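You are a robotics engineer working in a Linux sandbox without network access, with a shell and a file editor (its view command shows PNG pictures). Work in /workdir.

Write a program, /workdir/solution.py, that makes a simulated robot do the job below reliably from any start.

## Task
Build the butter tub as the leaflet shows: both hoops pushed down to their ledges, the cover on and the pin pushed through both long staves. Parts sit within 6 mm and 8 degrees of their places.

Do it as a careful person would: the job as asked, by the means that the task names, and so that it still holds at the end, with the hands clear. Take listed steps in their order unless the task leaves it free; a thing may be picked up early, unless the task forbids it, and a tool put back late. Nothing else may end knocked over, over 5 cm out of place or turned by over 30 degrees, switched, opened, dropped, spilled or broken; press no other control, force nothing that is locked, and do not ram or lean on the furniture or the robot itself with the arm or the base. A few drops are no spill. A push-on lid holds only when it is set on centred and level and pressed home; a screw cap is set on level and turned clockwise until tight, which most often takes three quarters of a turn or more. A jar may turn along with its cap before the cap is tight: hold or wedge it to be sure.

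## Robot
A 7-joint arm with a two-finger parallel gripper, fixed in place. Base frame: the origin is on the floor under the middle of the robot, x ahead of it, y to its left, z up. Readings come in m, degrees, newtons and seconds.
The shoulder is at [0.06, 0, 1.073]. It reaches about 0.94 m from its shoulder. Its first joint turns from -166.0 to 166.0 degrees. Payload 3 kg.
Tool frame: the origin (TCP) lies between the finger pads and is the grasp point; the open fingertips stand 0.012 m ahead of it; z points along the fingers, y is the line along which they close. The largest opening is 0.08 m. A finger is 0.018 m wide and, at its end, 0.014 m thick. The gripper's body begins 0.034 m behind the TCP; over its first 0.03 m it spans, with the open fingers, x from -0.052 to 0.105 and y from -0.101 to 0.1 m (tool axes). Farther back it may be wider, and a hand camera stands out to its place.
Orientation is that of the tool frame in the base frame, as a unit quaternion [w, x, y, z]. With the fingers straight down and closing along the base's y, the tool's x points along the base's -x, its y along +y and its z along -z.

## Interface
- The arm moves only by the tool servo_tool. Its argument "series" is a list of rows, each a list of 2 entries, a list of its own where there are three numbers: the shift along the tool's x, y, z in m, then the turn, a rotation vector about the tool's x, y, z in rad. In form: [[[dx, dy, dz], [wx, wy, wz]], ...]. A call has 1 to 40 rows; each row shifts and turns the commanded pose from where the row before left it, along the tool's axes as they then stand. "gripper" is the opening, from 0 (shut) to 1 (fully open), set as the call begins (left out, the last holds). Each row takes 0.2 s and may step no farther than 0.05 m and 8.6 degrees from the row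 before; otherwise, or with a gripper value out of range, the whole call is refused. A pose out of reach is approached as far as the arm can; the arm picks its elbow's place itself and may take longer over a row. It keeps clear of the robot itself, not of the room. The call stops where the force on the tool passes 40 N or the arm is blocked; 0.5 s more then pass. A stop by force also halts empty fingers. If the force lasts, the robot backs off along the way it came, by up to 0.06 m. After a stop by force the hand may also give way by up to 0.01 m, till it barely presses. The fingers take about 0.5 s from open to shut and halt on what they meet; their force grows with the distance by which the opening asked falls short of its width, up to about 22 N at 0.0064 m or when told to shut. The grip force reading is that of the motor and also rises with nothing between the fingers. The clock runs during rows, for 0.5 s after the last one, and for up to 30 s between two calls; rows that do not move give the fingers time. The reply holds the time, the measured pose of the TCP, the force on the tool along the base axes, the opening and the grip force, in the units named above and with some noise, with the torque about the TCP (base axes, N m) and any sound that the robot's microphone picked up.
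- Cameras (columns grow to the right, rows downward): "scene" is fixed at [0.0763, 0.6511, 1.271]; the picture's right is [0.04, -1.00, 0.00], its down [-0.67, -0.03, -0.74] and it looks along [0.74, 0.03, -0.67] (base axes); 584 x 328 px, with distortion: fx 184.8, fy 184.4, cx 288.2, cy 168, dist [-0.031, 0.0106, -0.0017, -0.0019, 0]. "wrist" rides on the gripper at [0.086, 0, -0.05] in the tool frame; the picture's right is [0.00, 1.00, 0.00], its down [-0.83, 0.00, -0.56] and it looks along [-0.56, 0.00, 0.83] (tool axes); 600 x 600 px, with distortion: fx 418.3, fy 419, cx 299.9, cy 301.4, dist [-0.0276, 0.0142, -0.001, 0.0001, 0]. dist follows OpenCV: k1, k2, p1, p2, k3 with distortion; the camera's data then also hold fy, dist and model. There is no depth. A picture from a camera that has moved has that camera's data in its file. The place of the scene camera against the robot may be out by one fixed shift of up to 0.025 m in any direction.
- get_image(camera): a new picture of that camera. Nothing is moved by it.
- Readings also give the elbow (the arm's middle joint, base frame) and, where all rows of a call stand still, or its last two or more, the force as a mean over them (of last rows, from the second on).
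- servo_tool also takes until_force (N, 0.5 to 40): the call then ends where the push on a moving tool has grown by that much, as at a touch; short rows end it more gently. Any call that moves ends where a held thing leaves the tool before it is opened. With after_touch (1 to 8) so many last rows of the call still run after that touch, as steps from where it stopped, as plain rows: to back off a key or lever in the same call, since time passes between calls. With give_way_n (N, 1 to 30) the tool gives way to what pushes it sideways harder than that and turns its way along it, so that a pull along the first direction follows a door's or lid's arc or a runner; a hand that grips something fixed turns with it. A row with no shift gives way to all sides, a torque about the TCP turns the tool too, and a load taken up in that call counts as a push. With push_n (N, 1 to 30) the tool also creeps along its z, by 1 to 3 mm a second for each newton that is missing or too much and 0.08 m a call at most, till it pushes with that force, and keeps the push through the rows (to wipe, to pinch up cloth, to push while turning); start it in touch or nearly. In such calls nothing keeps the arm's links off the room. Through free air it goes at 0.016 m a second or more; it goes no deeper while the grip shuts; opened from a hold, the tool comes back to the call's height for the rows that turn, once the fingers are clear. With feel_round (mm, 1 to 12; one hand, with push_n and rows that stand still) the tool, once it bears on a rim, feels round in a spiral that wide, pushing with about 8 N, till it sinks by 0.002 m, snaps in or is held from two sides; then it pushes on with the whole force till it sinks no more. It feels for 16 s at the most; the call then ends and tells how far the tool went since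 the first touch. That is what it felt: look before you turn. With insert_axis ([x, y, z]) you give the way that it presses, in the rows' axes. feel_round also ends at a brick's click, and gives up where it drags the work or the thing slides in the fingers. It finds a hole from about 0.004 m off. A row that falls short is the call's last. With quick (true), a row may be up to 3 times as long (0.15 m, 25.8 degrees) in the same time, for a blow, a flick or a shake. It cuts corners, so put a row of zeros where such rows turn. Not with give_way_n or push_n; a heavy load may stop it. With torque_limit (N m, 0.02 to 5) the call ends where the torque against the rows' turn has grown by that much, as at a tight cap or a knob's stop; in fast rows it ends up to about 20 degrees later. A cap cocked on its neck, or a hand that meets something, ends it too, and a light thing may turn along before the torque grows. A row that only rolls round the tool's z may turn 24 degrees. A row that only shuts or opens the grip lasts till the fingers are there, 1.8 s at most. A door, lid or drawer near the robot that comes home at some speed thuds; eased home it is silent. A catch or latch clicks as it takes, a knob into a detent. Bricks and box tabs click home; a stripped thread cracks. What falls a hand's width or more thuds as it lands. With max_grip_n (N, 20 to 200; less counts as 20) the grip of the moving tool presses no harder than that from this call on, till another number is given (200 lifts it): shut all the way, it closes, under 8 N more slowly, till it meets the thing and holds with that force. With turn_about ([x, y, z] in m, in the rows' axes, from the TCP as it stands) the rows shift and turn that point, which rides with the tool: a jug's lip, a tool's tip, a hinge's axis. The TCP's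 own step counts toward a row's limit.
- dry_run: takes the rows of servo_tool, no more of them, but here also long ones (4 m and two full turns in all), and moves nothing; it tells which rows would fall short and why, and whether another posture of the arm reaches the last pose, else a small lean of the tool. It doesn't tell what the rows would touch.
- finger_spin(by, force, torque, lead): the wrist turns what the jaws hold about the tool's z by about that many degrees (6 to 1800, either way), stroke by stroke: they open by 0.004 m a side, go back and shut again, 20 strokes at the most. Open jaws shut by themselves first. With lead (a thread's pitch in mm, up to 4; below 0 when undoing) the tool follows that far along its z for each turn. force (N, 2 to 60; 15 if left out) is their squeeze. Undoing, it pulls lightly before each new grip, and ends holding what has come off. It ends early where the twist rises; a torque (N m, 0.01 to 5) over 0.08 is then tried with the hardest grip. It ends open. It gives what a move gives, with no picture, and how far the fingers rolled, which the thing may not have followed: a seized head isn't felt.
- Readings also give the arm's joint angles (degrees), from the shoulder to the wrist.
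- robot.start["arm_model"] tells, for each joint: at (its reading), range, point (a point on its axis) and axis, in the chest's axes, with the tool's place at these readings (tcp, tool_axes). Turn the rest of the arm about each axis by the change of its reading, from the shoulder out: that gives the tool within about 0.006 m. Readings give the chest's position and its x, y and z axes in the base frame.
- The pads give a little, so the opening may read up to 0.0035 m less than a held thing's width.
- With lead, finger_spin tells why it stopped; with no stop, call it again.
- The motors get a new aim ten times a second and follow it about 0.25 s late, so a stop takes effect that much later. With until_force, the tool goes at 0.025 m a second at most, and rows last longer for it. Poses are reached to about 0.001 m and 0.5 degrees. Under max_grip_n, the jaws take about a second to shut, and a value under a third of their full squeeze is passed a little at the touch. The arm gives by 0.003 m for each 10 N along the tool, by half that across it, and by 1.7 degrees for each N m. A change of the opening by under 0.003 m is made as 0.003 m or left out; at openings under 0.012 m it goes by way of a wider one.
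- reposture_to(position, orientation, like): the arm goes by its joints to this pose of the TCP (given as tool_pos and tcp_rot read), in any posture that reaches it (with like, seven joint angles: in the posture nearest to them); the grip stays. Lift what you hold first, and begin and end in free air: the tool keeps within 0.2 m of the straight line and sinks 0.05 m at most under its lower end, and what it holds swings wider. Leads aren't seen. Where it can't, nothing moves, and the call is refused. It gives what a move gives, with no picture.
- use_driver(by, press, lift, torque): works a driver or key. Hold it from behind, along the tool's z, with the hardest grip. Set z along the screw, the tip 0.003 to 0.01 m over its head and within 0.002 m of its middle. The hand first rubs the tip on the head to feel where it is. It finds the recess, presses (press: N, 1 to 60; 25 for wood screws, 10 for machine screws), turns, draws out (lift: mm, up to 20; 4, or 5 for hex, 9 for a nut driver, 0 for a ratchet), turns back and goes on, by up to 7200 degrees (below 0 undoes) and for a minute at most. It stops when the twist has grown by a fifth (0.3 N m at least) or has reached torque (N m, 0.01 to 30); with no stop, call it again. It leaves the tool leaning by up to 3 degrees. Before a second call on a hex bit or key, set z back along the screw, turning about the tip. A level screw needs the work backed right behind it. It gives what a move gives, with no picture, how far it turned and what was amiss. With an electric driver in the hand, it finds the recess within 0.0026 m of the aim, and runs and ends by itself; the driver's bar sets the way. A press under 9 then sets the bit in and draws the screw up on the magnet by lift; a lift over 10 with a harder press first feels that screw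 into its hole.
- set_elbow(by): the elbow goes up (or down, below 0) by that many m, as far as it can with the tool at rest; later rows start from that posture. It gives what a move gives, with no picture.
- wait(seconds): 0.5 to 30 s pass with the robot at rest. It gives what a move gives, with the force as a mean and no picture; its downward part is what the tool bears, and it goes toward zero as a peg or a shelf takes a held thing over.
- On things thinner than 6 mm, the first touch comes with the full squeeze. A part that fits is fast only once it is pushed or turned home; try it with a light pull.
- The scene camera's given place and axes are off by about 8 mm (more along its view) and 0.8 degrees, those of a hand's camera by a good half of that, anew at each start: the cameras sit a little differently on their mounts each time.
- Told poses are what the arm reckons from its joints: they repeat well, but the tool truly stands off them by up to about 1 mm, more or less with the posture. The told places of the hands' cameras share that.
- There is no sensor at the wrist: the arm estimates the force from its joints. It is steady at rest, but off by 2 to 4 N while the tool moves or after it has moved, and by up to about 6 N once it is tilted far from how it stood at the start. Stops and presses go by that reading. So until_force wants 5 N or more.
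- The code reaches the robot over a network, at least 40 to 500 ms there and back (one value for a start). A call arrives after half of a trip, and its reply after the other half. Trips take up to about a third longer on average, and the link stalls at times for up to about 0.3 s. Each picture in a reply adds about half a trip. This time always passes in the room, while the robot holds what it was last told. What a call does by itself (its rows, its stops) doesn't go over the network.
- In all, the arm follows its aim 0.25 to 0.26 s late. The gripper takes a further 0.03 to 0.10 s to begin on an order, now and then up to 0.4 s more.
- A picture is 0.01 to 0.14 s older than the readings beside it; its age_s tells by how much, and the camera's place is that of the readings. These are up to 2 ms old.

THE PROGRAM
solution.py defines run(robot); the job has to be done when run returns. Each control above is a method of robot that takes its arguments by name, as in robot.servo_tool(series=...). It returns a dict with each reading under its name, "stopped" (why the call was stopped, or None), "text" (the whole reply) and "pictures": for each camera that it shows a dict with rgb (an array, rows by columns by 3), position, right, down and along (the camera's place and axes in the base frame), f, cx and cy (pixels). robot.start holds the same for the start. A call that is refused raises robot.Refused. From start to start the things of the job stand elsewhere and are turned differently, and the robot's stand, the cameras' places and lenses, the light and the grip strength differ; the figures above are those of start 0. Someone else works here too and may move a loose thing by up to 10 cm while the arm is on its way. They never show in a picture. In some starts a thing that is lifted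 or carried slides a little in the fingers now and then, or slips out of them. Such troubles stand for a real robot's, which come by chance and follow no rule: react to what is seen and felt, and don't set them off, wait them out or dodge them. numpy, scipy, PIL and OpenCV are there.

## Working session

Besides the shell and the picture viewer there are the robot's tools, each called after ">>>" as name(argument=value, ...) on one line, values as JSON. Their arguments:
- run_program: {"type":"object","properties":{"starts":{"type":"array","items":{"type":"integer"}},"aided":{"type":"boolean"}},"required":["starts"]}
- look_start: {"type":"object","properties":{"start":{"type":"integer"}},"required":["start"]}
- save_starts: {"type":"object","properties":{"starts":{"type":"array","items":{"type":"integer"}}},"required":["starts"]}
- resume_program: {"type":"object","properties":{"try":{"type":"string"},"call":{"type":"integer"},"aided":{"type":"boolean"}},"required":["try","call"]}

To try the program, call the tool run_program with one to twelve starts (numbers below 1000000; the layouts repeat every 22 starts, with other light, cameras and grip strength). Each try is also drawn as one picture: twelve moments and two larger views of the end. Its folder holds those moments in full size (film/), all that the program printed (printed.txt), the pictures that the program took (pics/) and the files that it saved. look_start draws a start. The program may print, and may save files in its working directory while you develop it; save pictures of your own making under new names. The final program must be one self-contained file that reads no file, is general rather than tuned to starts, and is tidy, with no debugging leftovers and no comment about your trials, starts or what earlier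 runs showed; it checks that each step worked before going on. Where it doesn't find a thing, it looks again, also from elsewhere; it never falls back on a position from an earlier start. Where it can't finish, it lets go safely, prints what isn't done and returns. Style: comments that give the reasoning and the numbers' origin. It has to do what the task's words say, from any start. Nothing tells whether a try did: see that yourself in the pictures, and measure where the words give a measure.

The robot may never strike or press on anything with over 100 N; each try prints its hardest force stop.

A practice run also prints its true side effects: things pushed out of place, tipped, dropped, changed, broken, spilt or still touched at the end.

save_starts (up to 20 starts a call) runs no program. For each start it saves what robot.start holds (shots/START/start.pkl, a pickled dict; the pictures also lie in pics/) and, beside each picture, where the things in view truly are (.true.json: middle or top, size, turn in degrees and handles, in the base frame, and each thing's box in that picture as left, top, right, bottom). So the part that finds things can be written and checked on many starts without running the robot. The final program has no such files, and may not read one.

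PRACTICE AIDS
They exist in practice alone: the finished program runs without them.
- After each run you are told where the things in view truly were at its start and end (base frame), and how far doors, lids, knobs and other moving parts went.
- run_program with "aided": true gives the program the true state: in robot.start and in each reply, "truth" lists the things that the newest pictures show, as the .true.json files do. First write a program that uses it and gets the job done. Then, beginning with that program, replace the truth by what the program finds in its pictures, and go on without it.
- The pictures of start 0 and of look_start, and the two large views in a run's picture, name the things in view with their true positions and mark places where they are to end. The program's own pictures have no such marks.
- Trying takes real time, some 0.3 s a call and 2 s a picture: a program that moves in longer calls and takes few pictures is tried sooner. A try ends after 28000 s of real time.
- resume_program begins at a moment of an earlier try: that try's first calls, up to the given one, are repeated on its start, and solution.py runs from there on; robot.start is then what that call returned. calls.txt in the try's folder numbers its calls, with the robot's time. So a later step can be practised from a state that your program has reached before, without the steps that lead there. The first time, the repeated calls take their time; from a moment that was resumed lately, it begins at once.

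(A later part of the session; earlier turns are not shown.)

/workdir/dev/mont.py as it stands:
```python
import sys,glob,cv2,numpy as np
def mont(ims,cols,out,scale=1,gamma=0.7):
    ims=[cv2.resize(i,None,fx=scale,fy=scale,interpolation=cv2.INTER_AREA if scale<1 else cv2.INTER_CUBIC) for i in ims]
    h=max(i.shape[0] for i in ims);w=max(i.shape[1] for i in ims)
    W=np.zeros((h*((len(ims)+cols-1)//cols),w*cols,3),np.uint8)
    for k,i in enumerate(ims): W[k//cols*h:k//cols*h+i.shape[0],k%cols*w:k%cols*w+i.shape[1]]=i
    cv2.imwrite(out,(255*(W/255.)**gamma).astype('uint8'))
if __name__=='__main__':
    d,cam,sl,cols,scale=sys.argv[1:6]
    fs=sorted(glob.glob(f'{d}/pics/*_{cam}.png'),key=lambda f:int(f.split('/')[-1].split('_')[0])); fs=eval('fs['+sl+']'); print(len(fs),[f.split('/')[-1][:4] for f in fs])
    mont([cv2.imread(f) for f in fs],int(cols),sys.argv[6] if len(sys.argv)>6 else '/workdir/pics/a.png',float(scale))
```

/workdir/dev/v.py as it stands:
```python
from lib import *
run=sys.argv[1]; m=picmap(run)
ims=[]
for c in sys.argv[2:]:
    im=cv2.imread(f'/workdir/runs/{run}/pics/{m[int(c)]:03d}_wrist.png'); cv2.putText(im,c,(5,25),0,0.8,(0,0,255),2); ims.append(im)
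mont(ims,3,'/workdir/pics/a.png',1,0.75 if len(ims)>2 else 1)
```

```bash
cd /workdir/dev; cat devkit.py; cat src/80_grasps.py
```

```text
# ---- development only
import io, os, pickle, time, json
np.set_printoptions(precision=4, suppress=True, linewidth=170)
SH = {s.name: s for s in (SHORT, LONG, LIGHT_HOOP, DARK_HOOP, COVER, PIN, BOTTOM, BOARD)}


Mount = Calibration


class Counted:
    def __init__(self, robot, n=0):
        self.r, self.n, self.start, self.Refused, self.last, self.truth = robot, n, robot.start, robot.Refused, robot.start, {}

    def __getattr__(self, name):
        f = getattr(self.r, name)

        def g(**kw):
            out = f(**kw)
            self.n += 1
            if name == 'get_image': open('q.txt', 'a').write(json.dumps([self.n, self.last['joint angles'], self.last['finger_gap']]) + '\n')
            if name == 'get_image' and out.get('truth'):
                self.truth[self.n] = out['truth']; open('truth.txt', 'a').write(json.dumps([self.n, out['truth']]) + '\n')
            self.last = out if 'clock' in out else self.last
            return out
        return g


class Saver(pickle.Pickler):
    def persistent_id(self, o):
        if isinstance(o, Shape) and o.name in SH: return ('shape', o.name)
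        if isinstance(o, Counted): return ('robot', '')
        if isinstance(o, View): return ('view', '')
        if isinstance(o, type) and o.__name__ in globals() and globals()[o.__name__] is o and o.__module__ == Shape.__module__: return ('class', o.__name__)


def checkpoint(obj, robot, name=''):
    with open(f'cp_{robot.n}.pkl', 'wb') as f:
        Saver(f, 2).dump(obj)
    print('checkpoint', robot.n, name, 't=%.0f' % robot.last['clock'], 'cpu=%.0f' % time.process_time())


def restore(path, robot):
    class Loader(pickle.Unpickler):
        def persistent_load(self, k):
            return {'shape': lambda: SH[k[1]], 'robot': lambda: robot, 'view': lambda: None, 'class': lambda: globals()[k[1]]}[k[0]]()
    job = Loader(open(path, 'rb')).load()
    for k, v in (('phantoms', []), ('rounds', 0), ('misses', []), ('slides', [])): job.scene.__dict__.setdefault(k, v)
    job.scene.slides = [x if isinstance(x, tuple) else (np.eye(4), x) for x in job.scene.slides]
    for p in job.scene.parts():
        for k, v in (('doubts', 0), ('slides', [])): p.__dict__.setdefault(k, v)
    if 'mount' in job.arm.__dict__:
        job.arm.calibration = c = job.arm.__dict__.pop('mount'); c.mount, c.joints = c.offset, np.zeros(7); job.arm.error = np.eye(4)
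    return job


def describe(scene, p):
    T = inv(scene.board.T) @ p.T
    return f"{p.shape.name} s{p.score:.2f} at {(apply(T, p.shape.middle) * 1e3).round(1)} base {p.middle.round(4)} tilt {np.degrees(np.arccos(np.clip(T[2, 2], -1, 1))):.1f} x.up {T[2, 0]:.2f}"


def err(arm, T):
    return f"err {((arm.T[:3, 3] - T[:3, 3]) * 1e3).round(2)} {(to_rotvec(arm.T[:3, :3] @ T[:3, :3].T) / DEG).round(2)} F {arm.force.round(1)} gap {arm.opening * 1e3:.1f} {arm.stopped}"


def trace(robot):
    """Log the main steps without any debugging in the program proper."""
    def t(): return '[%d t%.0f c%.0f]' % (robot.n, robot.last['clock'], time.process_time())
    def loc(scene, T, shape):
        m = apply(inv(scene.board.T) @ T, shape.middle) * 1e3
        return '(%.0f,%.0f,%.0f)' % tuple(m)
    def dT(A, B):
        D = inv(A) @ B
        return f"{(D[:3, 3] * 1e3).round(1)} {(to_rotvec(D[:3, :3]) / DEG).round(1)}"
    def wrap(cls, name, before=None, after=None):
        f = getattr(cls, name)
        def g(self, *a, **k):
            ctx = before(self, *a, **k) if before else None
            out = f(self, *a, **k)
            if after: after(self, ctx, out, *a, **k)
            return out
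        setattr(cls, name, g)
    def b_make(job, move, goals):
        pl = move.plan[1].place if move.plan else None
        print(t(), 'MOVE', move.part.shape.name, loc(job.scene, move.part.T, move.part.shape), 'up', move.part.T[2, :3].round(2), '->', 'NUDGE' if move.step is not None else 'slide %.0f' % (to_rotvec(move.motions[-1, :3, :3])[2] / DEG) if pl is None else getattr(pl.name, 'name', pl.name), loc(job.scene, move.end, move.part.shape), 'c%.1f' % total_cost(move.plan))
    wrap(Job, 'make', b_make)
    wrap(Hand, 'take', lambda h, p, hold, v: print('  take w%.0f' % (hold.width * 1e3), 'at', (hold.grasp[:3, 3] * 1e3).round(0), 'way', hold.grasp[:3, 2].round(2), 'down %.2f' % (hold.T @ hold.grasp)[2, 2], 'shallow' * int(hold.shallow)))
    wrap(Arm, 'feel', None, lambda a, c, out, *g, **k: (a.stopped or out > 1.5e-3) and print('   feel short %.1f F' % (out * 1e3), a.force.round(1), str(a.stopped)[:50]))
    wrap(Hand, 'glance', None, lambda h, c, out, p, v: print('   glance', (apply(out, p.middle) - p.middle).round(4) * 1e3))
    wrap(Hand, 'measure', lambda h: h.grip, lambda h, c, out: print('   ' + t(), 'in hand gap %.1f' % (h.arm.opening * 1e3), bool(out), dT(c, h.grip)))
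    wrap(Scene, 'update', lambda s, p, *a: p.T, lambda s, c, out, p, v, *a: (not out or p not in s.built.values() or p.shape not in STAVES or np.any(np.greater(apart(c, p.T), (0.002, 0.025)))) and print('   update', p.shape.name, out, 's%.2f' % p.score, len(v), dT(c, p.T)))
    wrap(Scene, 'refit_tub', lambda s, *a: s.tub.T, lambda s, c, out, *a: print('   tub', out, 's%.2f' % s.tub.score, dT(c, s.tub.T)))
    wrap(Scene, 'refit_board', lambda s, *a: s.board.T, lambda s, c, out, *a: c is not s.board.T and print('   BOARD moved', dT(c, s.board.T)))
    wrap(Scene, 'recalibrate', None, lambda s, c, out, v: print('CAL', (s.arm.calibration.mount[:3, 3] * 1e3).round(1), (to_rotvec(s.arm.calibration.mount[:3, :3]) / DEG).round(2), (s.arm.calibration.joints / DEG).round(2), s.tub.T[:3, 3], 's%.2f %.2f' % (rate(s.tub, v).score, rate(s.board, v).score)))
    wrap(Scene, 'search', None, lambda s, c, out, v: print(t(), 'SEARCH', len(v), 'missing', {k.name: s.missing(k) for k in KIT if s.missing(k)}, 'strays', len(s.strays), versus(s, len(v))))
    def versus(s, n):
        T = {(x['name'], tuple(np.round(x['centre'], 2))): x for k in sorted(robot.truth)[-n:] for x in robot.truth[k] if 'board' not in x['name'] and 'leaflet' not in x['name']}
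        P = s.parts(s.board, s.leaflet)
        def same(x, p): return p.shape.name.split()[-1] in x['name'] and (p.shape not in STAVES + HOOPS or p.shape.name == x['name']) and norm(p.middle - x['centre']) < 0.006
        return 'UNSEEN %s' % [(x['name'], (apply(inv(s.board.T), x['centre']) * 1e3).round().tolist(), x['tilt']) for x in T.values() if not any(same(x, p) for p in P)] + ' UNTRUE %s' % [describe(s, p) for p in P if T and n > 12 and not any(same(x, p) for x in T.values())]
    def tops(s):
        return ' '.join('%d:%.2f(%.1f,%.1f)' % (k, p.score, *(apply(inv(groove_place(s, k).T) @ p.T, p.shape.height * UP)[:2] * 1e3)) for k, p in sorted((k, p) for k, p in s.built.items() if p.shape in STAVES))
    wrap(Scene, 'review_tub', None, lambda s, c, out, *a: print('  TUB doubt', out, tops(s)))
    wrap(Hand, 'push_hoop', None, lambda h, c, out, shape, sides: print('  ' + t(), 'PUSH', shape.name, sides[0], None if out is None else round(out * 1e3, 1)))
    wrap(Hand, 'enter', None, lambda h, c, out, *a: out or print('  ' + t(), 'ENTER FAILED'))
    saved = [0]
    def save(j, c, out):
        if saved[0] != robot.n: checkpoint(j, robot)
        saved[0] = robot.n
    wrap(Job, 'recover', None, save)
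    wrap(Hand, 'straighten', lambda h, p, pl: print('  STRAIGHTEN', pl.name, dT(pl.T, p.T)))
    wrap(Arm, 'call', None, lambda a, c, out, ctl, aim, **k: a.stopped and 'changed b' not in str(a.stopped) and print('  ' + t(), 'STOP', ctl, a.force.round(1), a.stopped))
    count = [0]
    @contextmanager
    def rep():
        try: yield
        except Trouble as e:
            print(t(), 'Trouble:', e); count[0] += 1
        except Exception:
            import traceback; print(t(), 'BUG', traceback.format_exc())
    globals()['reported'] = rep
    best = [99, 0]; left = Job.steps_left
    def steps_left(job):
        out = left(job); still = len(out) - len(job.scene.built)
        if still < best[0]: best[:] = still, count[0]
        if count[0] - best[1] > 9: print('GIVING UP (dev)'); return [(w, lambda: None) for w, _ in out]
        return out
    Job.steps_left = steps_left
    g = globals(); hp = g['held_pose']
    def held(*a):
        shape, tool, grip, view, cover = a
        with open('held.pkl', 'ab') as f: pickle.dump((robot.n, shape.name, tool, grip, cover, view.T), f)
        out = hp(*a); print('   held s%.2f' % (out.score if out else 0), end=''); return out
    g['held_pose'] = held
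# ------------------------------------------------------------------ grasps, and plans to move a part

PLAY = 4.5 * MM         # room between each finger and the part as the hand comes in
RELEASE = 2.5 * MM      # the same as it lets go
FINGER_ROOM, BODY_ROOM, LINK_ROOM = 1.2 * MM, 2.5 * MM, 12 * MM
STAND_OFF = 0.055
GROOVE_FLOOR, GROOVE_RADIUS = 5 * MM, 56 * MM


class Grasps:
    """Ways to hold a shape: tool poses in its frame, widths between the fingers, and what speaks against each.

    Grasps of one family differ only in depth. A shallow one is made with the fingertips on the table.
    """

    def __init__(self, T, width, cost, family, shallow):
        self.T, self.width, self.cost, self.family, self.shallow = T, width, cost, family, shallow

    def __len__(self):
        return len(self.T)

    def __getitem__(self, which):
        return Grasps(*(column[which] for column in vars(self).values()))

    def hands(self, play):
        """The hand's boxes in the tool frame for each grasp."""
        spread = np.concatenate([fingers(2.0) - fingers(0.0), 0 * HAND])
        return hand_boxes(0.0) + spread * (opening_for(self.width, play) / 2)[:, None, None, None]


def opening_for(width, play):
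    # The jaws reach openings under 12 mm only by way of a wider one.
    return np.maximum(width + 2 * play, 12.5 * MM)


def grasps_from(shape, table):
    """Grasps from rows of (TCP in mm, way in, closing line, width in mm, cost, family, shallow).

    The camera may be on either side; it should see the part's length, so that a slip can be measured.
    """
    tcp, way, closing, width, cost, family, shallow = (np.array(column * 2) for column in zip(*table))
    side = np.repeat([1, -1], len(table))
    T = pose(axes(way, side[:, None] * np.cross(closing, way)), tcp * MM)
    if shape in STAVES or shape is PIN:
        spine = apply(inv(T @ CAMERA), np.linspace(0, 2 * shape.middle[2], 16)[:, None] * UP)
        u = np.clip(spine[..., :2] / np.maximum(spine[..., 2:], 1e-3), -0.68, 0.68)
        cost = cost + 1.5 * np.exp(-norm(np.ptp(u, axis=1), axis=1) / 0.2)
    grasps = Grasps(T, width * MM, cost, 2 * family + (side > 0), shallow)
    return grasps[gaps(placed(T, HAND), shape.boxes, 0.004).min(1) > 2.5 * MM]


def edge_grasps(shape, roll):
    """The pads close on the stave's outer corners, their line turned by roll about its length.

    They have to reach past those corners, since the bevels squeeze out of the grip.
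    """
    top = shape.height / MM
    spots = [(22, 10.9, 42.1), (40, 10.9, 42.1), (67, 8, 40.2), (76, 8, 40.2), (85, 8, 40.2)]
    spots += [(z, 5.2, 38.4) for z in np.arange(108, top - 8, 14)]
    table = []
    for family, ((z, x, width), angle, side) in enumerate(product(spots, (0, 20, 35, 44, 52, 60, 70, 80, 90, 102, 115), (1, -1))):
        sin, cos = np.sin(angle * DEG), np.cos(angle * DEG)
        way = rot(2, roll) @ (side * sin, 0, -cos)
        deepest = 12 * sin + 9 * abs(cos)
        # One pad bites more than the middle and one less. Rolled by about 18 degrees,
        # the one on the inner face's side of the corner may lie flat on its bevel.
        lever = 20 * abs(np.sin(roll))
        spare = min(lever, (x - 2) * (side > 0 and abs(roll) > 11.5 * DEG) - lever)
        for least in [b for b in (1, 2, 3, 4.5, 6.5, 9) if b < deepest + spare - 1 and angle > 30] + [deepest + spare]:
            if least > 0.9:
                tcp = np.array([x, 0, z]) - (deepest + spare - least) / max(sin, 0.1) * way
                cost = 0.3 + 0.8 * np.exp(-least / 2.5) + 0.025 * min(abs(roll) / DEG, 10) + 0.005 * abs(z - 0.5 * top)
                table.append((tcp, way, rot(2, roll)[:, 1], width * np.cos(roll), cost, family, least < 6))
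    return table


def face_grasps(shape):
    """The outer pad has to cover the crown of the stave's arc, so it may be 7.5 mm off the middle at most.

    The deeper the stave is in the fingers, the farther it can slide before it falls.
    """
    top = shape.height / MM
    spots = [(top - 4, 8), (top - 8, 8), (top - 14, 8), (top - 29, 8 if top > 150 else 11), (76, 11), (32, 14)]
    spots += [(125, 8)] * (top > 150)
    table = []
    for (z, width), angle, y in product(spots, (0, 6, 12, 20, 35, 50, 65, 78, 90, 110), (-7.5, -4, 0, 4, 7.5)):
        for side in (1, -1) if angle else (1,):
            way = np.array([0, side * np.sin(angle * DEG), -np.cos(angle * DEG)])
            cost = 0.004 * y * y + 0.005 * angle + 0.003 * max(0, top - 30 - z) + np.exp((z - top) / 12)
            table.append(((width / 2, y, z), way, (1, 0, 0), width, cost, 1000 + len(table), False))
    return table


def hoop_grasps(shape):
    """The wall is pinched by its upper part, so that the rest can go over the staves."""
    table = []
    for family, lean in enumerate(np.array([0, -15, 15, -30, 30, -45, 45]) * DEG):
        way = rot(0, lean) @ -UP
        tip = np.array([shape.radius / MM, 0, 9 + 9 * abs(np.sin(lean))])
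        table.append((tip - 12 * way, way, (1, 0, 0), 5.1, 0.02 * abs(lean) / DEG, family, False))
    return table


def cover_grasps():
    table = []
    for x, lean in product((0, -12, 12, -24, 24), np.array([0, -15, 15, -30, 30, -45, 45]) * DEG):
        way = rot(1, lean) @ -UP
        tip = np.array([x, 0, 19.5 + 9 * abs(np.sin(lean))])
        table.append((tip - 12 * way, way, (0, 1, 0), 16, 0.01 * abs(x) + 0.015 * abs(lean) / DEG, len(table), False))
    return table


def pin_grasps():
    """By the head, to push it home, best with the hand leaning so that the camera looks ahead; by the shaft, to lay it elsewhere."""
    table = []
    for family, ((z, width), angle) in enumerate(product(((160, 19.8), (125, 10), (90, 10), (55, 10)), (45, 52, 60, 75, 90, 110, 130))):
        sin, cos = np.sin(angle * DEG), np.cos(angle * DEG)
        way = np.array([sin, 0, -cos])
        for bite in (3, 5, 8, 11):
            tcp = z * UP - (12 * sin + 9 * abs(cos) - bite) / sin * way
            table.append((tcp, way, (0, 1, 0), width, 0.9 * np.exp(-bite / 3) + 0.008 * abs(angle - 50), family, bite < 7))
    return table


@lru_cache(maxsize=None)
def grasps_of(shape, rolls=()):
    if shape in STAVES:
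        table = edge_grasps(shape, 0.0) + face_grasps(shape)
        for k, roll in enumerate(rolls, 1):
            table += [(*row[:5], row[5] + 2000 * k, row[6]) for row in edge_grasps(shape, roll * DEG)]
        return grasps_from(shape, table)
    return grasps_from(shape, cover_grasps() if shape is COVER else pin_grasps() if shape is PIN else hoop_grasps(shape))


def grasps_for(part):
    """A lying stave also gets grasps with a more level closing line, so that both fingers can get low.

    Far out, the hand may have to lean across the stave to reach it at all.
    """
    x, y, z = part.T[2, :3]
    if part.shape not in STAVES or abs(z) > 0.9 or abs(y) > abs(x):
        return grasps_of(part.shape)
    level = int(round(np.clip(np.arctan(y / x) / DEG, -20, 20)))
    rolls = {roll for roll in (level, level - np.sign(level) * 4, level - np.sign(level) * 8)
             if roll * level > 0 and (roll == level or abs(roll) > 3)}
    if out_from_shoulder(part.middle) > 0.76:
        rolls |= {-10, -5, 5, 10}
    return grasps_of(part.shape, tuple(sorted(rolls)))


def alike(shape, T):
    """The poses in which the part looks the same."""
    if shape in STAVES:
        return [T]
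    if shape is PIN:        # its x points down, or nearly
        T = pose(axes(T[:3, 2], (1e-3, 0, -1)), T[:3, 3])
        return [T @ pose(rot(2, angle * DEG)) for angle in (0, -25, 25, -50, 50)]
    count = 2 if shape is COVER else 24
    return [T @ pose(rot(2, 2 * np.pi * k / count)) for k in range(count)]


def hand_room(tools, hands, obstacles):
    """For each tool pose, how much more room than they need the fingers and the rest of the hand have."""
    boxes = hands @ np.swapaxes(tools[:, None, :3, :3], -1, -2)
    boxes[..., 3, :] += tools[:, None, :3, 3]
    boxes[..., 4, :] = hands[..., 4, :]
    room = gaps(boxes, obstacles, 0.016)
    return np.minimum(room[:, :6].min(1) - FINGER_ROOM, (room[:, 6:].min(1) - BODY_ROOM) / 3)


class Hold:
    """The hand on a part at one pose: the way by which it comes or goes empty, and the way that it goes laden."""

    def __init__(self, T, grasps, k, way, laden, cost, squeeze):
        self.T, self.index, self.way, self.laden, self.cost = T, k, way, laden, cost
        self.link_room = LINK_ROOM - 2 * squeeze
        self.grasp, self.width, self.shallow = grasps.T[k], grasps.width[k], grasps.shallow[k]
        self.place = self.q_empty = self.q_laden = None

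    def check(self, obstacles):
        """Find a posture from which the arm can go both ways, and add its cost."""
        tool = self.T @ self.grasp
        for q in few_postures(tool):
            ways = []
            for offsets in ([self.way], self.laden):
                stops = [tool] + [shifted(tool, offset) for offset in offsets]
                ways.append(follow(q, np.concatenate([between(a, b, 0.025, 1) for a, b in zip(stops, stops[1:])])))
            if any(way is None for way in ways):
                continue
            if gaps(link_boxes(np.concatenate([[q]] + ways)), obstacles).min() > self.link_room:
                self.q_empty, self.q_laden = ways[0][-1], ways[1][-1]
                self.cost += posture_cost(q)
                return
        self.cost = np.inf


def holds(T, grasps, play, laden, obstacles, squeeze=0.0):
    """The grasps of a part at T that leave the hand room, also on its way; laden lists offsets, the nearest first.

    Once a part is in the hand there is no choice of grasp, and the hand may squeeze by more closely.
    """
    tools, hands = T @ grasps.T, grown(grasps.hands(play), -squeeze)
    live = np.flatnonzero((tools[:, 2, 2] < 0.1) & in_reach(tools))
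    room = np.full(len(tools), -1.0)
    room[live] = hand_room(tools[live], hands[live], obstacles)
    live = np.flatnonzero(room > 0)
    live = live[np.lexsort((grasps.cost[live], grasps.family[live]))]
    live = live[np.unique(grasps.family[live], return_index=True)[1]]
    for start, end in zip([np.zeros(3)] + laden, laden):
        for share in (0.4, 1):
            live = live[hand_room(shifted(tools[live], start + share * (end - start)), hands[live], obstacles) > 0]
    found = []
    back = -tools[:, :3, 2]
    rising = unit(UP - tools[:, 2:3, 1] * tools[:, :3, 1])
    for way in (back, unit(back + rising), rising):
        along = room[live]
        for distance in (0.008, 0.02, 0.035, STAND_OFF):
            along = np.minimum(along, hand_room(shifted(tools[live], distance * way[live]), hands[live], obstacles))
        found += [Hold(T, grasps, k, STAND_OFF * way[k], laden, 0.9 * np.exp(-r / (1.3 * MM)), squeeze)
                  for k, r in zip(live, along) if r > 0]
        live = live[along <= 0]
    return found


def way_out(part, others):
    """A straight way by which the part comes free of the others, as near to straight up as can be, or None."""
    if part.shape is PIN and clash(part, [p for p in others if p.shape is LONG]):
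        return 0.16 * part.T[:3, 2]
    fixed = solid(others)
    ways = [UP] + [rot(2, a * DEG) @ rot(1, e * DEG) @ UP for e in (20, 45, 70) for a in range(0, 360, 45)]
    if abs(part.T[2, 2]) > 0.9:
        ways.insert(0, part.T[:3, 2] * np.sign(part.T[2, 2]))
    least = min(gaps(placed(part.T, part.shape.core), fixed).min(), 0) - 0.5 * MM
    for way in ways:
        steps = np.arange(3, 61, 3)[:, None] * MM * way
        if gaps(placed(shifted(part.T, steps), part.shape.core), fixed).min() > least:
            return 0.06 * way
    return None


@dataclass(eq=False)
class Place:
    """Where a part may go, and how it gets there."""

    frame: Part                 # the tub or the board
    local: np.ndarray           # the part's pose in that frame
    offsets: list               # the offsets in that frame by which it comes, the last first
    cost: float = 0.0
    name: object = None
    slack: float = 4 * MM       # how far short of its place the part may be let go
    beyond: float = 4 * MM      # how far past its place it may go in search of a touch
    guided: float = 0.0         # from how near its place on the part finds the rest of its way by itself
    force: float = 6.0          # the push at which it ends; the arm cannot feel less
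    watched: bool = False       # whether the hand stops to look at each of the offsets
    hidden: float = 0.0         # from how near its place on the part is too hidden to be measured in the fingers
    squeeze: float = 0.0        # by how much the hand's margins are cut
    lying: bool = False         # whether the part may as well be let go a little higher

    @property
    def T(self):
        return self.frame.T @ self.local

    @property
    def entry(self):
        return [self.frame.T[:3, :3] @ offset for offset in self.offsets]


def drops(shape, grasps, places, obstacles, squeeze=0.0):
    """The holds in which the hand can bring a part to one of the places and let go."""
    found = []
    for place in places:
        for T in alike(shape, shifted(place.T, place.lying * squeeze * UP)):
            for hold in holds(T, grasps, RELEASE, place.entry, obstacles, max(squeeze, place.squeeze)):
                hold.place = place
                hold.cost += place.cost
                found.append(hold)
    return found


def cheapest(sides, obstacles):
    """One hold from each list, all with the same grasp, of least cost; postures are sought only for hopeful ones."""
    def hope(hold):
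        return hold.cost + 0.1 * (hold.q_empty is None)

    groups = {}
    for k, side in enumerate(sides):
        for hold in sorted(side, key=hope):
            groups.setdefault(hold.index, [[] for _ in sides])[k].append(hold)
    groups = [group for group in groups.values() if all(group)]
    for _ in range(500 * bool(groups)):
        group = min(groups, key=lambda g: sum(hope(side[0]) for side in g))
        if any(side[0].cost == np.inf for side in group):
            break
        fresh = [side for side in group if side[0].q_empty is None]
        if not fresh:
            return [side[0] for side in group]
        fresh[0][0].check(obstacles)
        fresh[0].sort(key=hope)
    done = [[min(side, key=lambda h: np.inf if h.q_empty is None else h.cost) for side in group] for group in groups]
    done = [pair for pair in done if all(hold.q_empty is not None for hold in pair)]
    return min(done, key=total_cost, default=None)


def total_cost(plan):
    return sum(hold.cost for hold in plan) if plan else np.inf


def picks(part, others, obstacles):
    """The holds in which the hand can take the part and lift it free, and the grasps that they index."""
    lift = way_out(part, others)
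    grasps = grasps_for(part)
    found = [] if lift is None else [hold for T in alike(part.shape, part.T)
                                     for hold in holds(T, grasps, PLAY, [lift], obstacles)]
    used, indices = np.unique([hold.index for hold in found], return_inverse=True)
    grasps = grasps[used.astype(int)]
    grasps.family = np.arange(len(grasps))
    for hold, index in zip(found, indices):
        hold.index = index
        hold.cost += grasps.cost[index]
        # A grasp like one that has failed is put back; after two failures it is left out.
        likeness = sum(np.exp(-np.dot(apart(part.T @ failed, hold.T @ hold.grasp), (1 / 0.02, 1 / (40 * DEG))))
                       for failed in part.failed)
        hold.cost += 1.5 * likeness if likeness < 1.6 else np.inf
    return [hold for hold in found if hold.cost < np.inf], grasps
```

```bash
cd /workdir/dev; cat lib.py | head -120; cat t4.py | head -40; cat t6.py | head -40; python v.py 046_start264 122 125 130
```

```text
import glob,json,os,sys,time,pickle
os.environ.setdefault('OMP_NUM_THREADS','1'); os.environ.setdefault('OPENBLAS_NUM_THREADS','1')
for _f in sorted(glob.glob('/workdir/dev/src/*.py')):
    exec(compile(open(_f).read(),_f,'exec'))
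from mont import mont
np.set_printoptions(precision=4,suppress=True,linewidth=170)
SCANS=['007_start0','007_start7']+['008_start%d'%s for s in (111,112,113,114,115,119,120,121,123,128)]
def load(run,mount=None,opening=0.08,only=None):
    mount=mount or Calibration(); out=[]; qs={}
    if os.path.exists(f'/workdir/runs/{run}/q.txt'):
        m=picmap(run); qs={m[c]:(np.array(q)*DEG,g) for c,q,g in map(json.loads,open(f'/workdir/runs/{run}/q.txt')) if c in m}
    for f in sorted(glob.glob(f'/workdir/runs/{run}/pics/*_wrist.png'),key=lambda f:int(f.split('/')[-1].split('_')[0])):
        name=int(f.split('/')[-1].split('_')[0])
        if only is not None and name not in only: continue
        p=json.load(open(f[:-4]+'.json')); p['rgb']=cv2.imread(f)[...,::-1].copy()
        if name in qs: q,g=qs[name]
        else:
            q=postures(pose(Rotation.from_matrix(np.column_stack([p[k] for k in ("right","down","along")])).as_matrix(),p['position'])@inv(CAMERA)); q=q[0] if len(q) else np.zeros(7); g=opening
        v=View(p,mount,q,opening and g); v.name=name; out.append(v)
    return out
def views(run,cal,a,b):
    m=picmap(run); return load(run,cal,only=[m[c] for c in m if a<=c<=b])
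def truth(run): return json.load(open(f'/workdir/runs/{run}/truth.json'))
COLS=[(0,255,255),(255,255,0),(255,0,255),(0,255,0),(0,0,255),(255,128,0),(0,128,255),(255,255,255),(128,255,128),(255,128,128)]
def draw(view,parts,scale=1,centre=None,half=None,lines=(),cover=True,labels=False):
    if centre is None: o=np.zeros(2); size=view.size
    else: o=view.pixels(np.asarray(centre,float))-half; size=np.array([2*half,2*half])
    M=np.array([[scale,0,-o[0]*scale],[0,scale,-o[1]*scale]],float)
    im=cv2.warpAffine(np.uint8(cv2.transform(np.float32(view.colour),np.linalg.inv(COLOUR_MIX)/64).clip(0,255))[...,::-1].copy(),M,tuple(int(x) for x in size*scale),flags=cv2.INTER_CUBIC)
    def seg(a,b,c):
        a,b=[np.clip((view.pixels(x)-o)*scale*16,-1e6,1e6).astype(int) for x in (a,b)]
        for p,q in zip(a,b): cv2.line(im,tuple(p.tolist()),tuple(q.tolist()),c,1,cv2.LINE_AA,4)
    for k,p in enumerate(parts):
        i=seen(p,view,boxes_of([q for q in parts if q is not p and q.shape not in (BOARD,BOTTOM)]) if cover else NO_BOXES); s=p.shape
        d=s.along[i]*s.length[i,None]*0.3
        seg(apply(p.T,s.points[i]-d),apply(p.T,s.points[i]+d),COLS[k%10])
        if labels:
            u=(view.pixels(p.middle)-o)*scale
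            if np.abs(u).max()<1e4: cv2.putText(im,str(k),(int(u[0]),int(u[1])),0,0.5,COLS[k%10],2)
    if len(lines): seg(lines[:,0],lines[:,1],(0,0,255))
    return im
def scan(r):
    off,tubT,bT,k=pickle.load(open(f'/workdir/runs/{r}/cal.pkl','rb')); m=Calibration(); m.mount=off
    return load(r,m)[k:],Part(BOTTOM,tubT),Part(BOARD,bT)
def tcentre(p): return apply(p.T,(0.007,0,p.shape.height/2))
def compare(staves,T,verbose=True):
    T=[x for x in T if x['name'].endswith('stave')]; used=set(); out=[]
    for k,p in enumerate(staves):
        d=[norm(tcentre(p)-x['centre']) for x in T]; j=int(np.argmin(d)); x=T[j]
        tilt=np.degrees(np.arccos(p.T[2,2])); yaw=heading(p.T[:3,0])/DEG
        ok=d[j]<0.004 and x['name']==p.shape.name and abs(tilt-x['tilt'])<2.5
        if ok: used.add(j)
        out.append(f"{k}:{'ok' if ok else 'BAD'} {p.shape.name[0]} s{p.score:.2f} l{getattr(p,'lead',0):.2f} d{d[j]*1e3:.1f} t{tilt:.0f}/{x['tilt']}"+(f" g{p.gain:.0f} b{p.face[0]:.2f} c{p.face[1][0]:.0f},{p.face[1][1]/p.face[1][0]:.2f},{p.face[1][2]/p.face[1][0]:.2f}" if hasattr(p,'face') else ''))
    if verbose: print('  ',' | '.join(out if verbose==2 else [o for o,p in zip(out,staves) if 'BAD' in o or p.score<0.62]))
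    miss=[x for j,x in enumerate(T) if j not in used]
    print('   missed',[(x['name'][0],x['centre'],x['tilt']) for x in miss])
SH={s.name:s for s in (SHORT,LONG,LIGHT_HOOP,DARK_HOOP,COVER,PIN,BOTTOM,BOARD)}
def ref(r): return [Part(SH[n],T) for n,T in pickle.load(open(f'/workdir/runs/{r}/ref.pkl','rb'))]
def residuals(items,key):
    """items: (part, view, cover). key(point mm, along)->group; prints the shift of each group in the part's frame"""
    G={}
    for p,v,cov in items:
        f=matches(p,v,cov,3)
        if not f: continue
        i,P,n,off,cl,_=f; g=pull(v,P,n)@p.T[:3,:3]
        for k,gg,o,c in zip(i,g,off,cl):
            kk=key(p.shape.points[k]*1e3,p.shape.along[k])
            if kk is not None: G.setdefault(kk,[]).append(np.r_[gg,o,c])
    for k in sorted(G):
        A=np.array(G[k]); st,H=robust_step(A[:,:3]*1e-3,A[:,3],A[:,4],np.ones(3)*1,0.7)
        print(k,len(A),'clear %.2f'%A[:,4].mean(),st.round(2),'res %.2f'%np.median(np.abs(A[:,:3]*1e-3@st-A[:,3])[A[:,4]>0.5]) if (A[:,4]>0.5).any() else '')
def planim(b,lines=(),boxes=NO_BOXES,title='',k=430):
    im=np.full((int(.85*k),int(1.4*k),3),255,np.uint8); Bi=inv(b.T)
    px=lambda P:(np.c_[(P[:,0]+.7)*k,(0.55-P[:,1])*k]).astype(np.int32)
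    col=lambda z:tuple(int(c) for c in cv2.applyColorMap(np.uint8([[np.clip(z/0.27*255+15,0,255)]]),cv2.COLORMAP_JET)[0,0])
    for tips in sorted(corners(boxes),key=lambda t:t[:,2].max()):
        X=apply(Bi,tips); cv2.polylines(im,[cv2.convexHull(px(X))],True,col(X[:,2].max()),1)
    for l in lines:
        X=apply(Bi,l); u=px(X); cv2.line(im,tuple(u[0].tolist()),tuple(u[1].tolist()),col(X[:,2].mean()),1,cv2.LINE_AA)
    u=px(apply(Bi,SHOULDER[None]))[0]; cv2.circle(im,tuple(u.tolist()),int(.79*k),(200,200,200))
    cv2.putText(im,title,(5,15),0,0.5,(0,0,0)); cv2.rectangle(im,(0,0),(im.shape[1]-1,im.shape[0]-1),(0,0,0)); return im
exec(compile(open('/workdir/dev/devkit.py').read(),'devkit','exec'))
def cp(run,n):
    return restore(f'/workdir/runs/{run}/cp_{n}.pkl',None)
def picmap(run):
    calls=[int(l.split()[0]) for l in open(f'/workdir/runs/{run}/calls.txt') if 'get_image' in l]
    names=sorted(int(f.split('/')[-1].split('_')[0]) for f in glob.glob(f'/workdir/runs/{run}/pics/*_wrist.png'))
    names=[n for n in names if n>0]
    return dict(zip(calls[::-1],names[::-1]))
def pic(run,n,mount,opening=0.008):
    return load(run,mount,opening,only=[picmap(run)[n]])[0]
from lib import *
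import json
for run in sorted(glob.glob('/workdir/runs/04[35]_start*'))[2:]:
    run=run.split('/')[-1]
    TT={}
    for l in open(f'/workdir/runs/{run}/truth.txt'):
        n,T=json.loads(l)
        for x in T:
            if 'bottom' in x['name']: TT[n]=x
    out=[]; last=0; m=picmap(run)
    for n in sorted(int(f.split('_')[-1][:-4]) for f in glob.glob(f'/workdir/runs/{run}/cp_*.pkl')):
        j=cp(run,n); s=j.scene
        if s.tub is None or s.board is None or len(s.built)==last or len(s.built)>10: continue
        last=len(s.built); x=TT[max(k for k in TT if k<=n)]
        calls=sorted(c for c in m if c<=n)[-3:]
        V=load(run,j.arm.calibration,only=[m[c] for c in calls])
        cover=solid(s.parts(s.tub,s.board))
        f=rate(fit(Part(BOTTOM,s.tub.T),V,cover,(5,3,2,2),SLIDING),V,cover)
        e=lambda T:(heading(T[:3,0])/DEG-x['yaw']+18)%36-18
        out.append('%.1f>%.1f(%.2f,%.1f)'%(e(s.tub.T),e(f.T),f.score,norm(f.middle-s.tub.middle)*1e3))
    print(run[4:],' '.join(out),flush=True)
import glob,re
for f in sorted(glob.glob('/workdir/runs/0[34]*/trace.txt')):
    L=open(f).read().split('\n')
    for i,l in enumerate(L):
        if 'MOVE' in l and 'slide' in l:
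            ups=[]
            for m in L[i+1:i+14]:
                if 'MOVE' in m or 'Trouble' in m: break
                if 'update' in m: ups.append(m)
            fs=[m.split('F')[1][:18] for m in L[i+1:i+8] if 'feel short' in m and 'None' in m]
            print(f.split('/')[3],l.split('MOVE')[1][:-5],'|',ups[1].split('stave')[-1][:60] if len(ups)>1 else '-',fs[:1])
```

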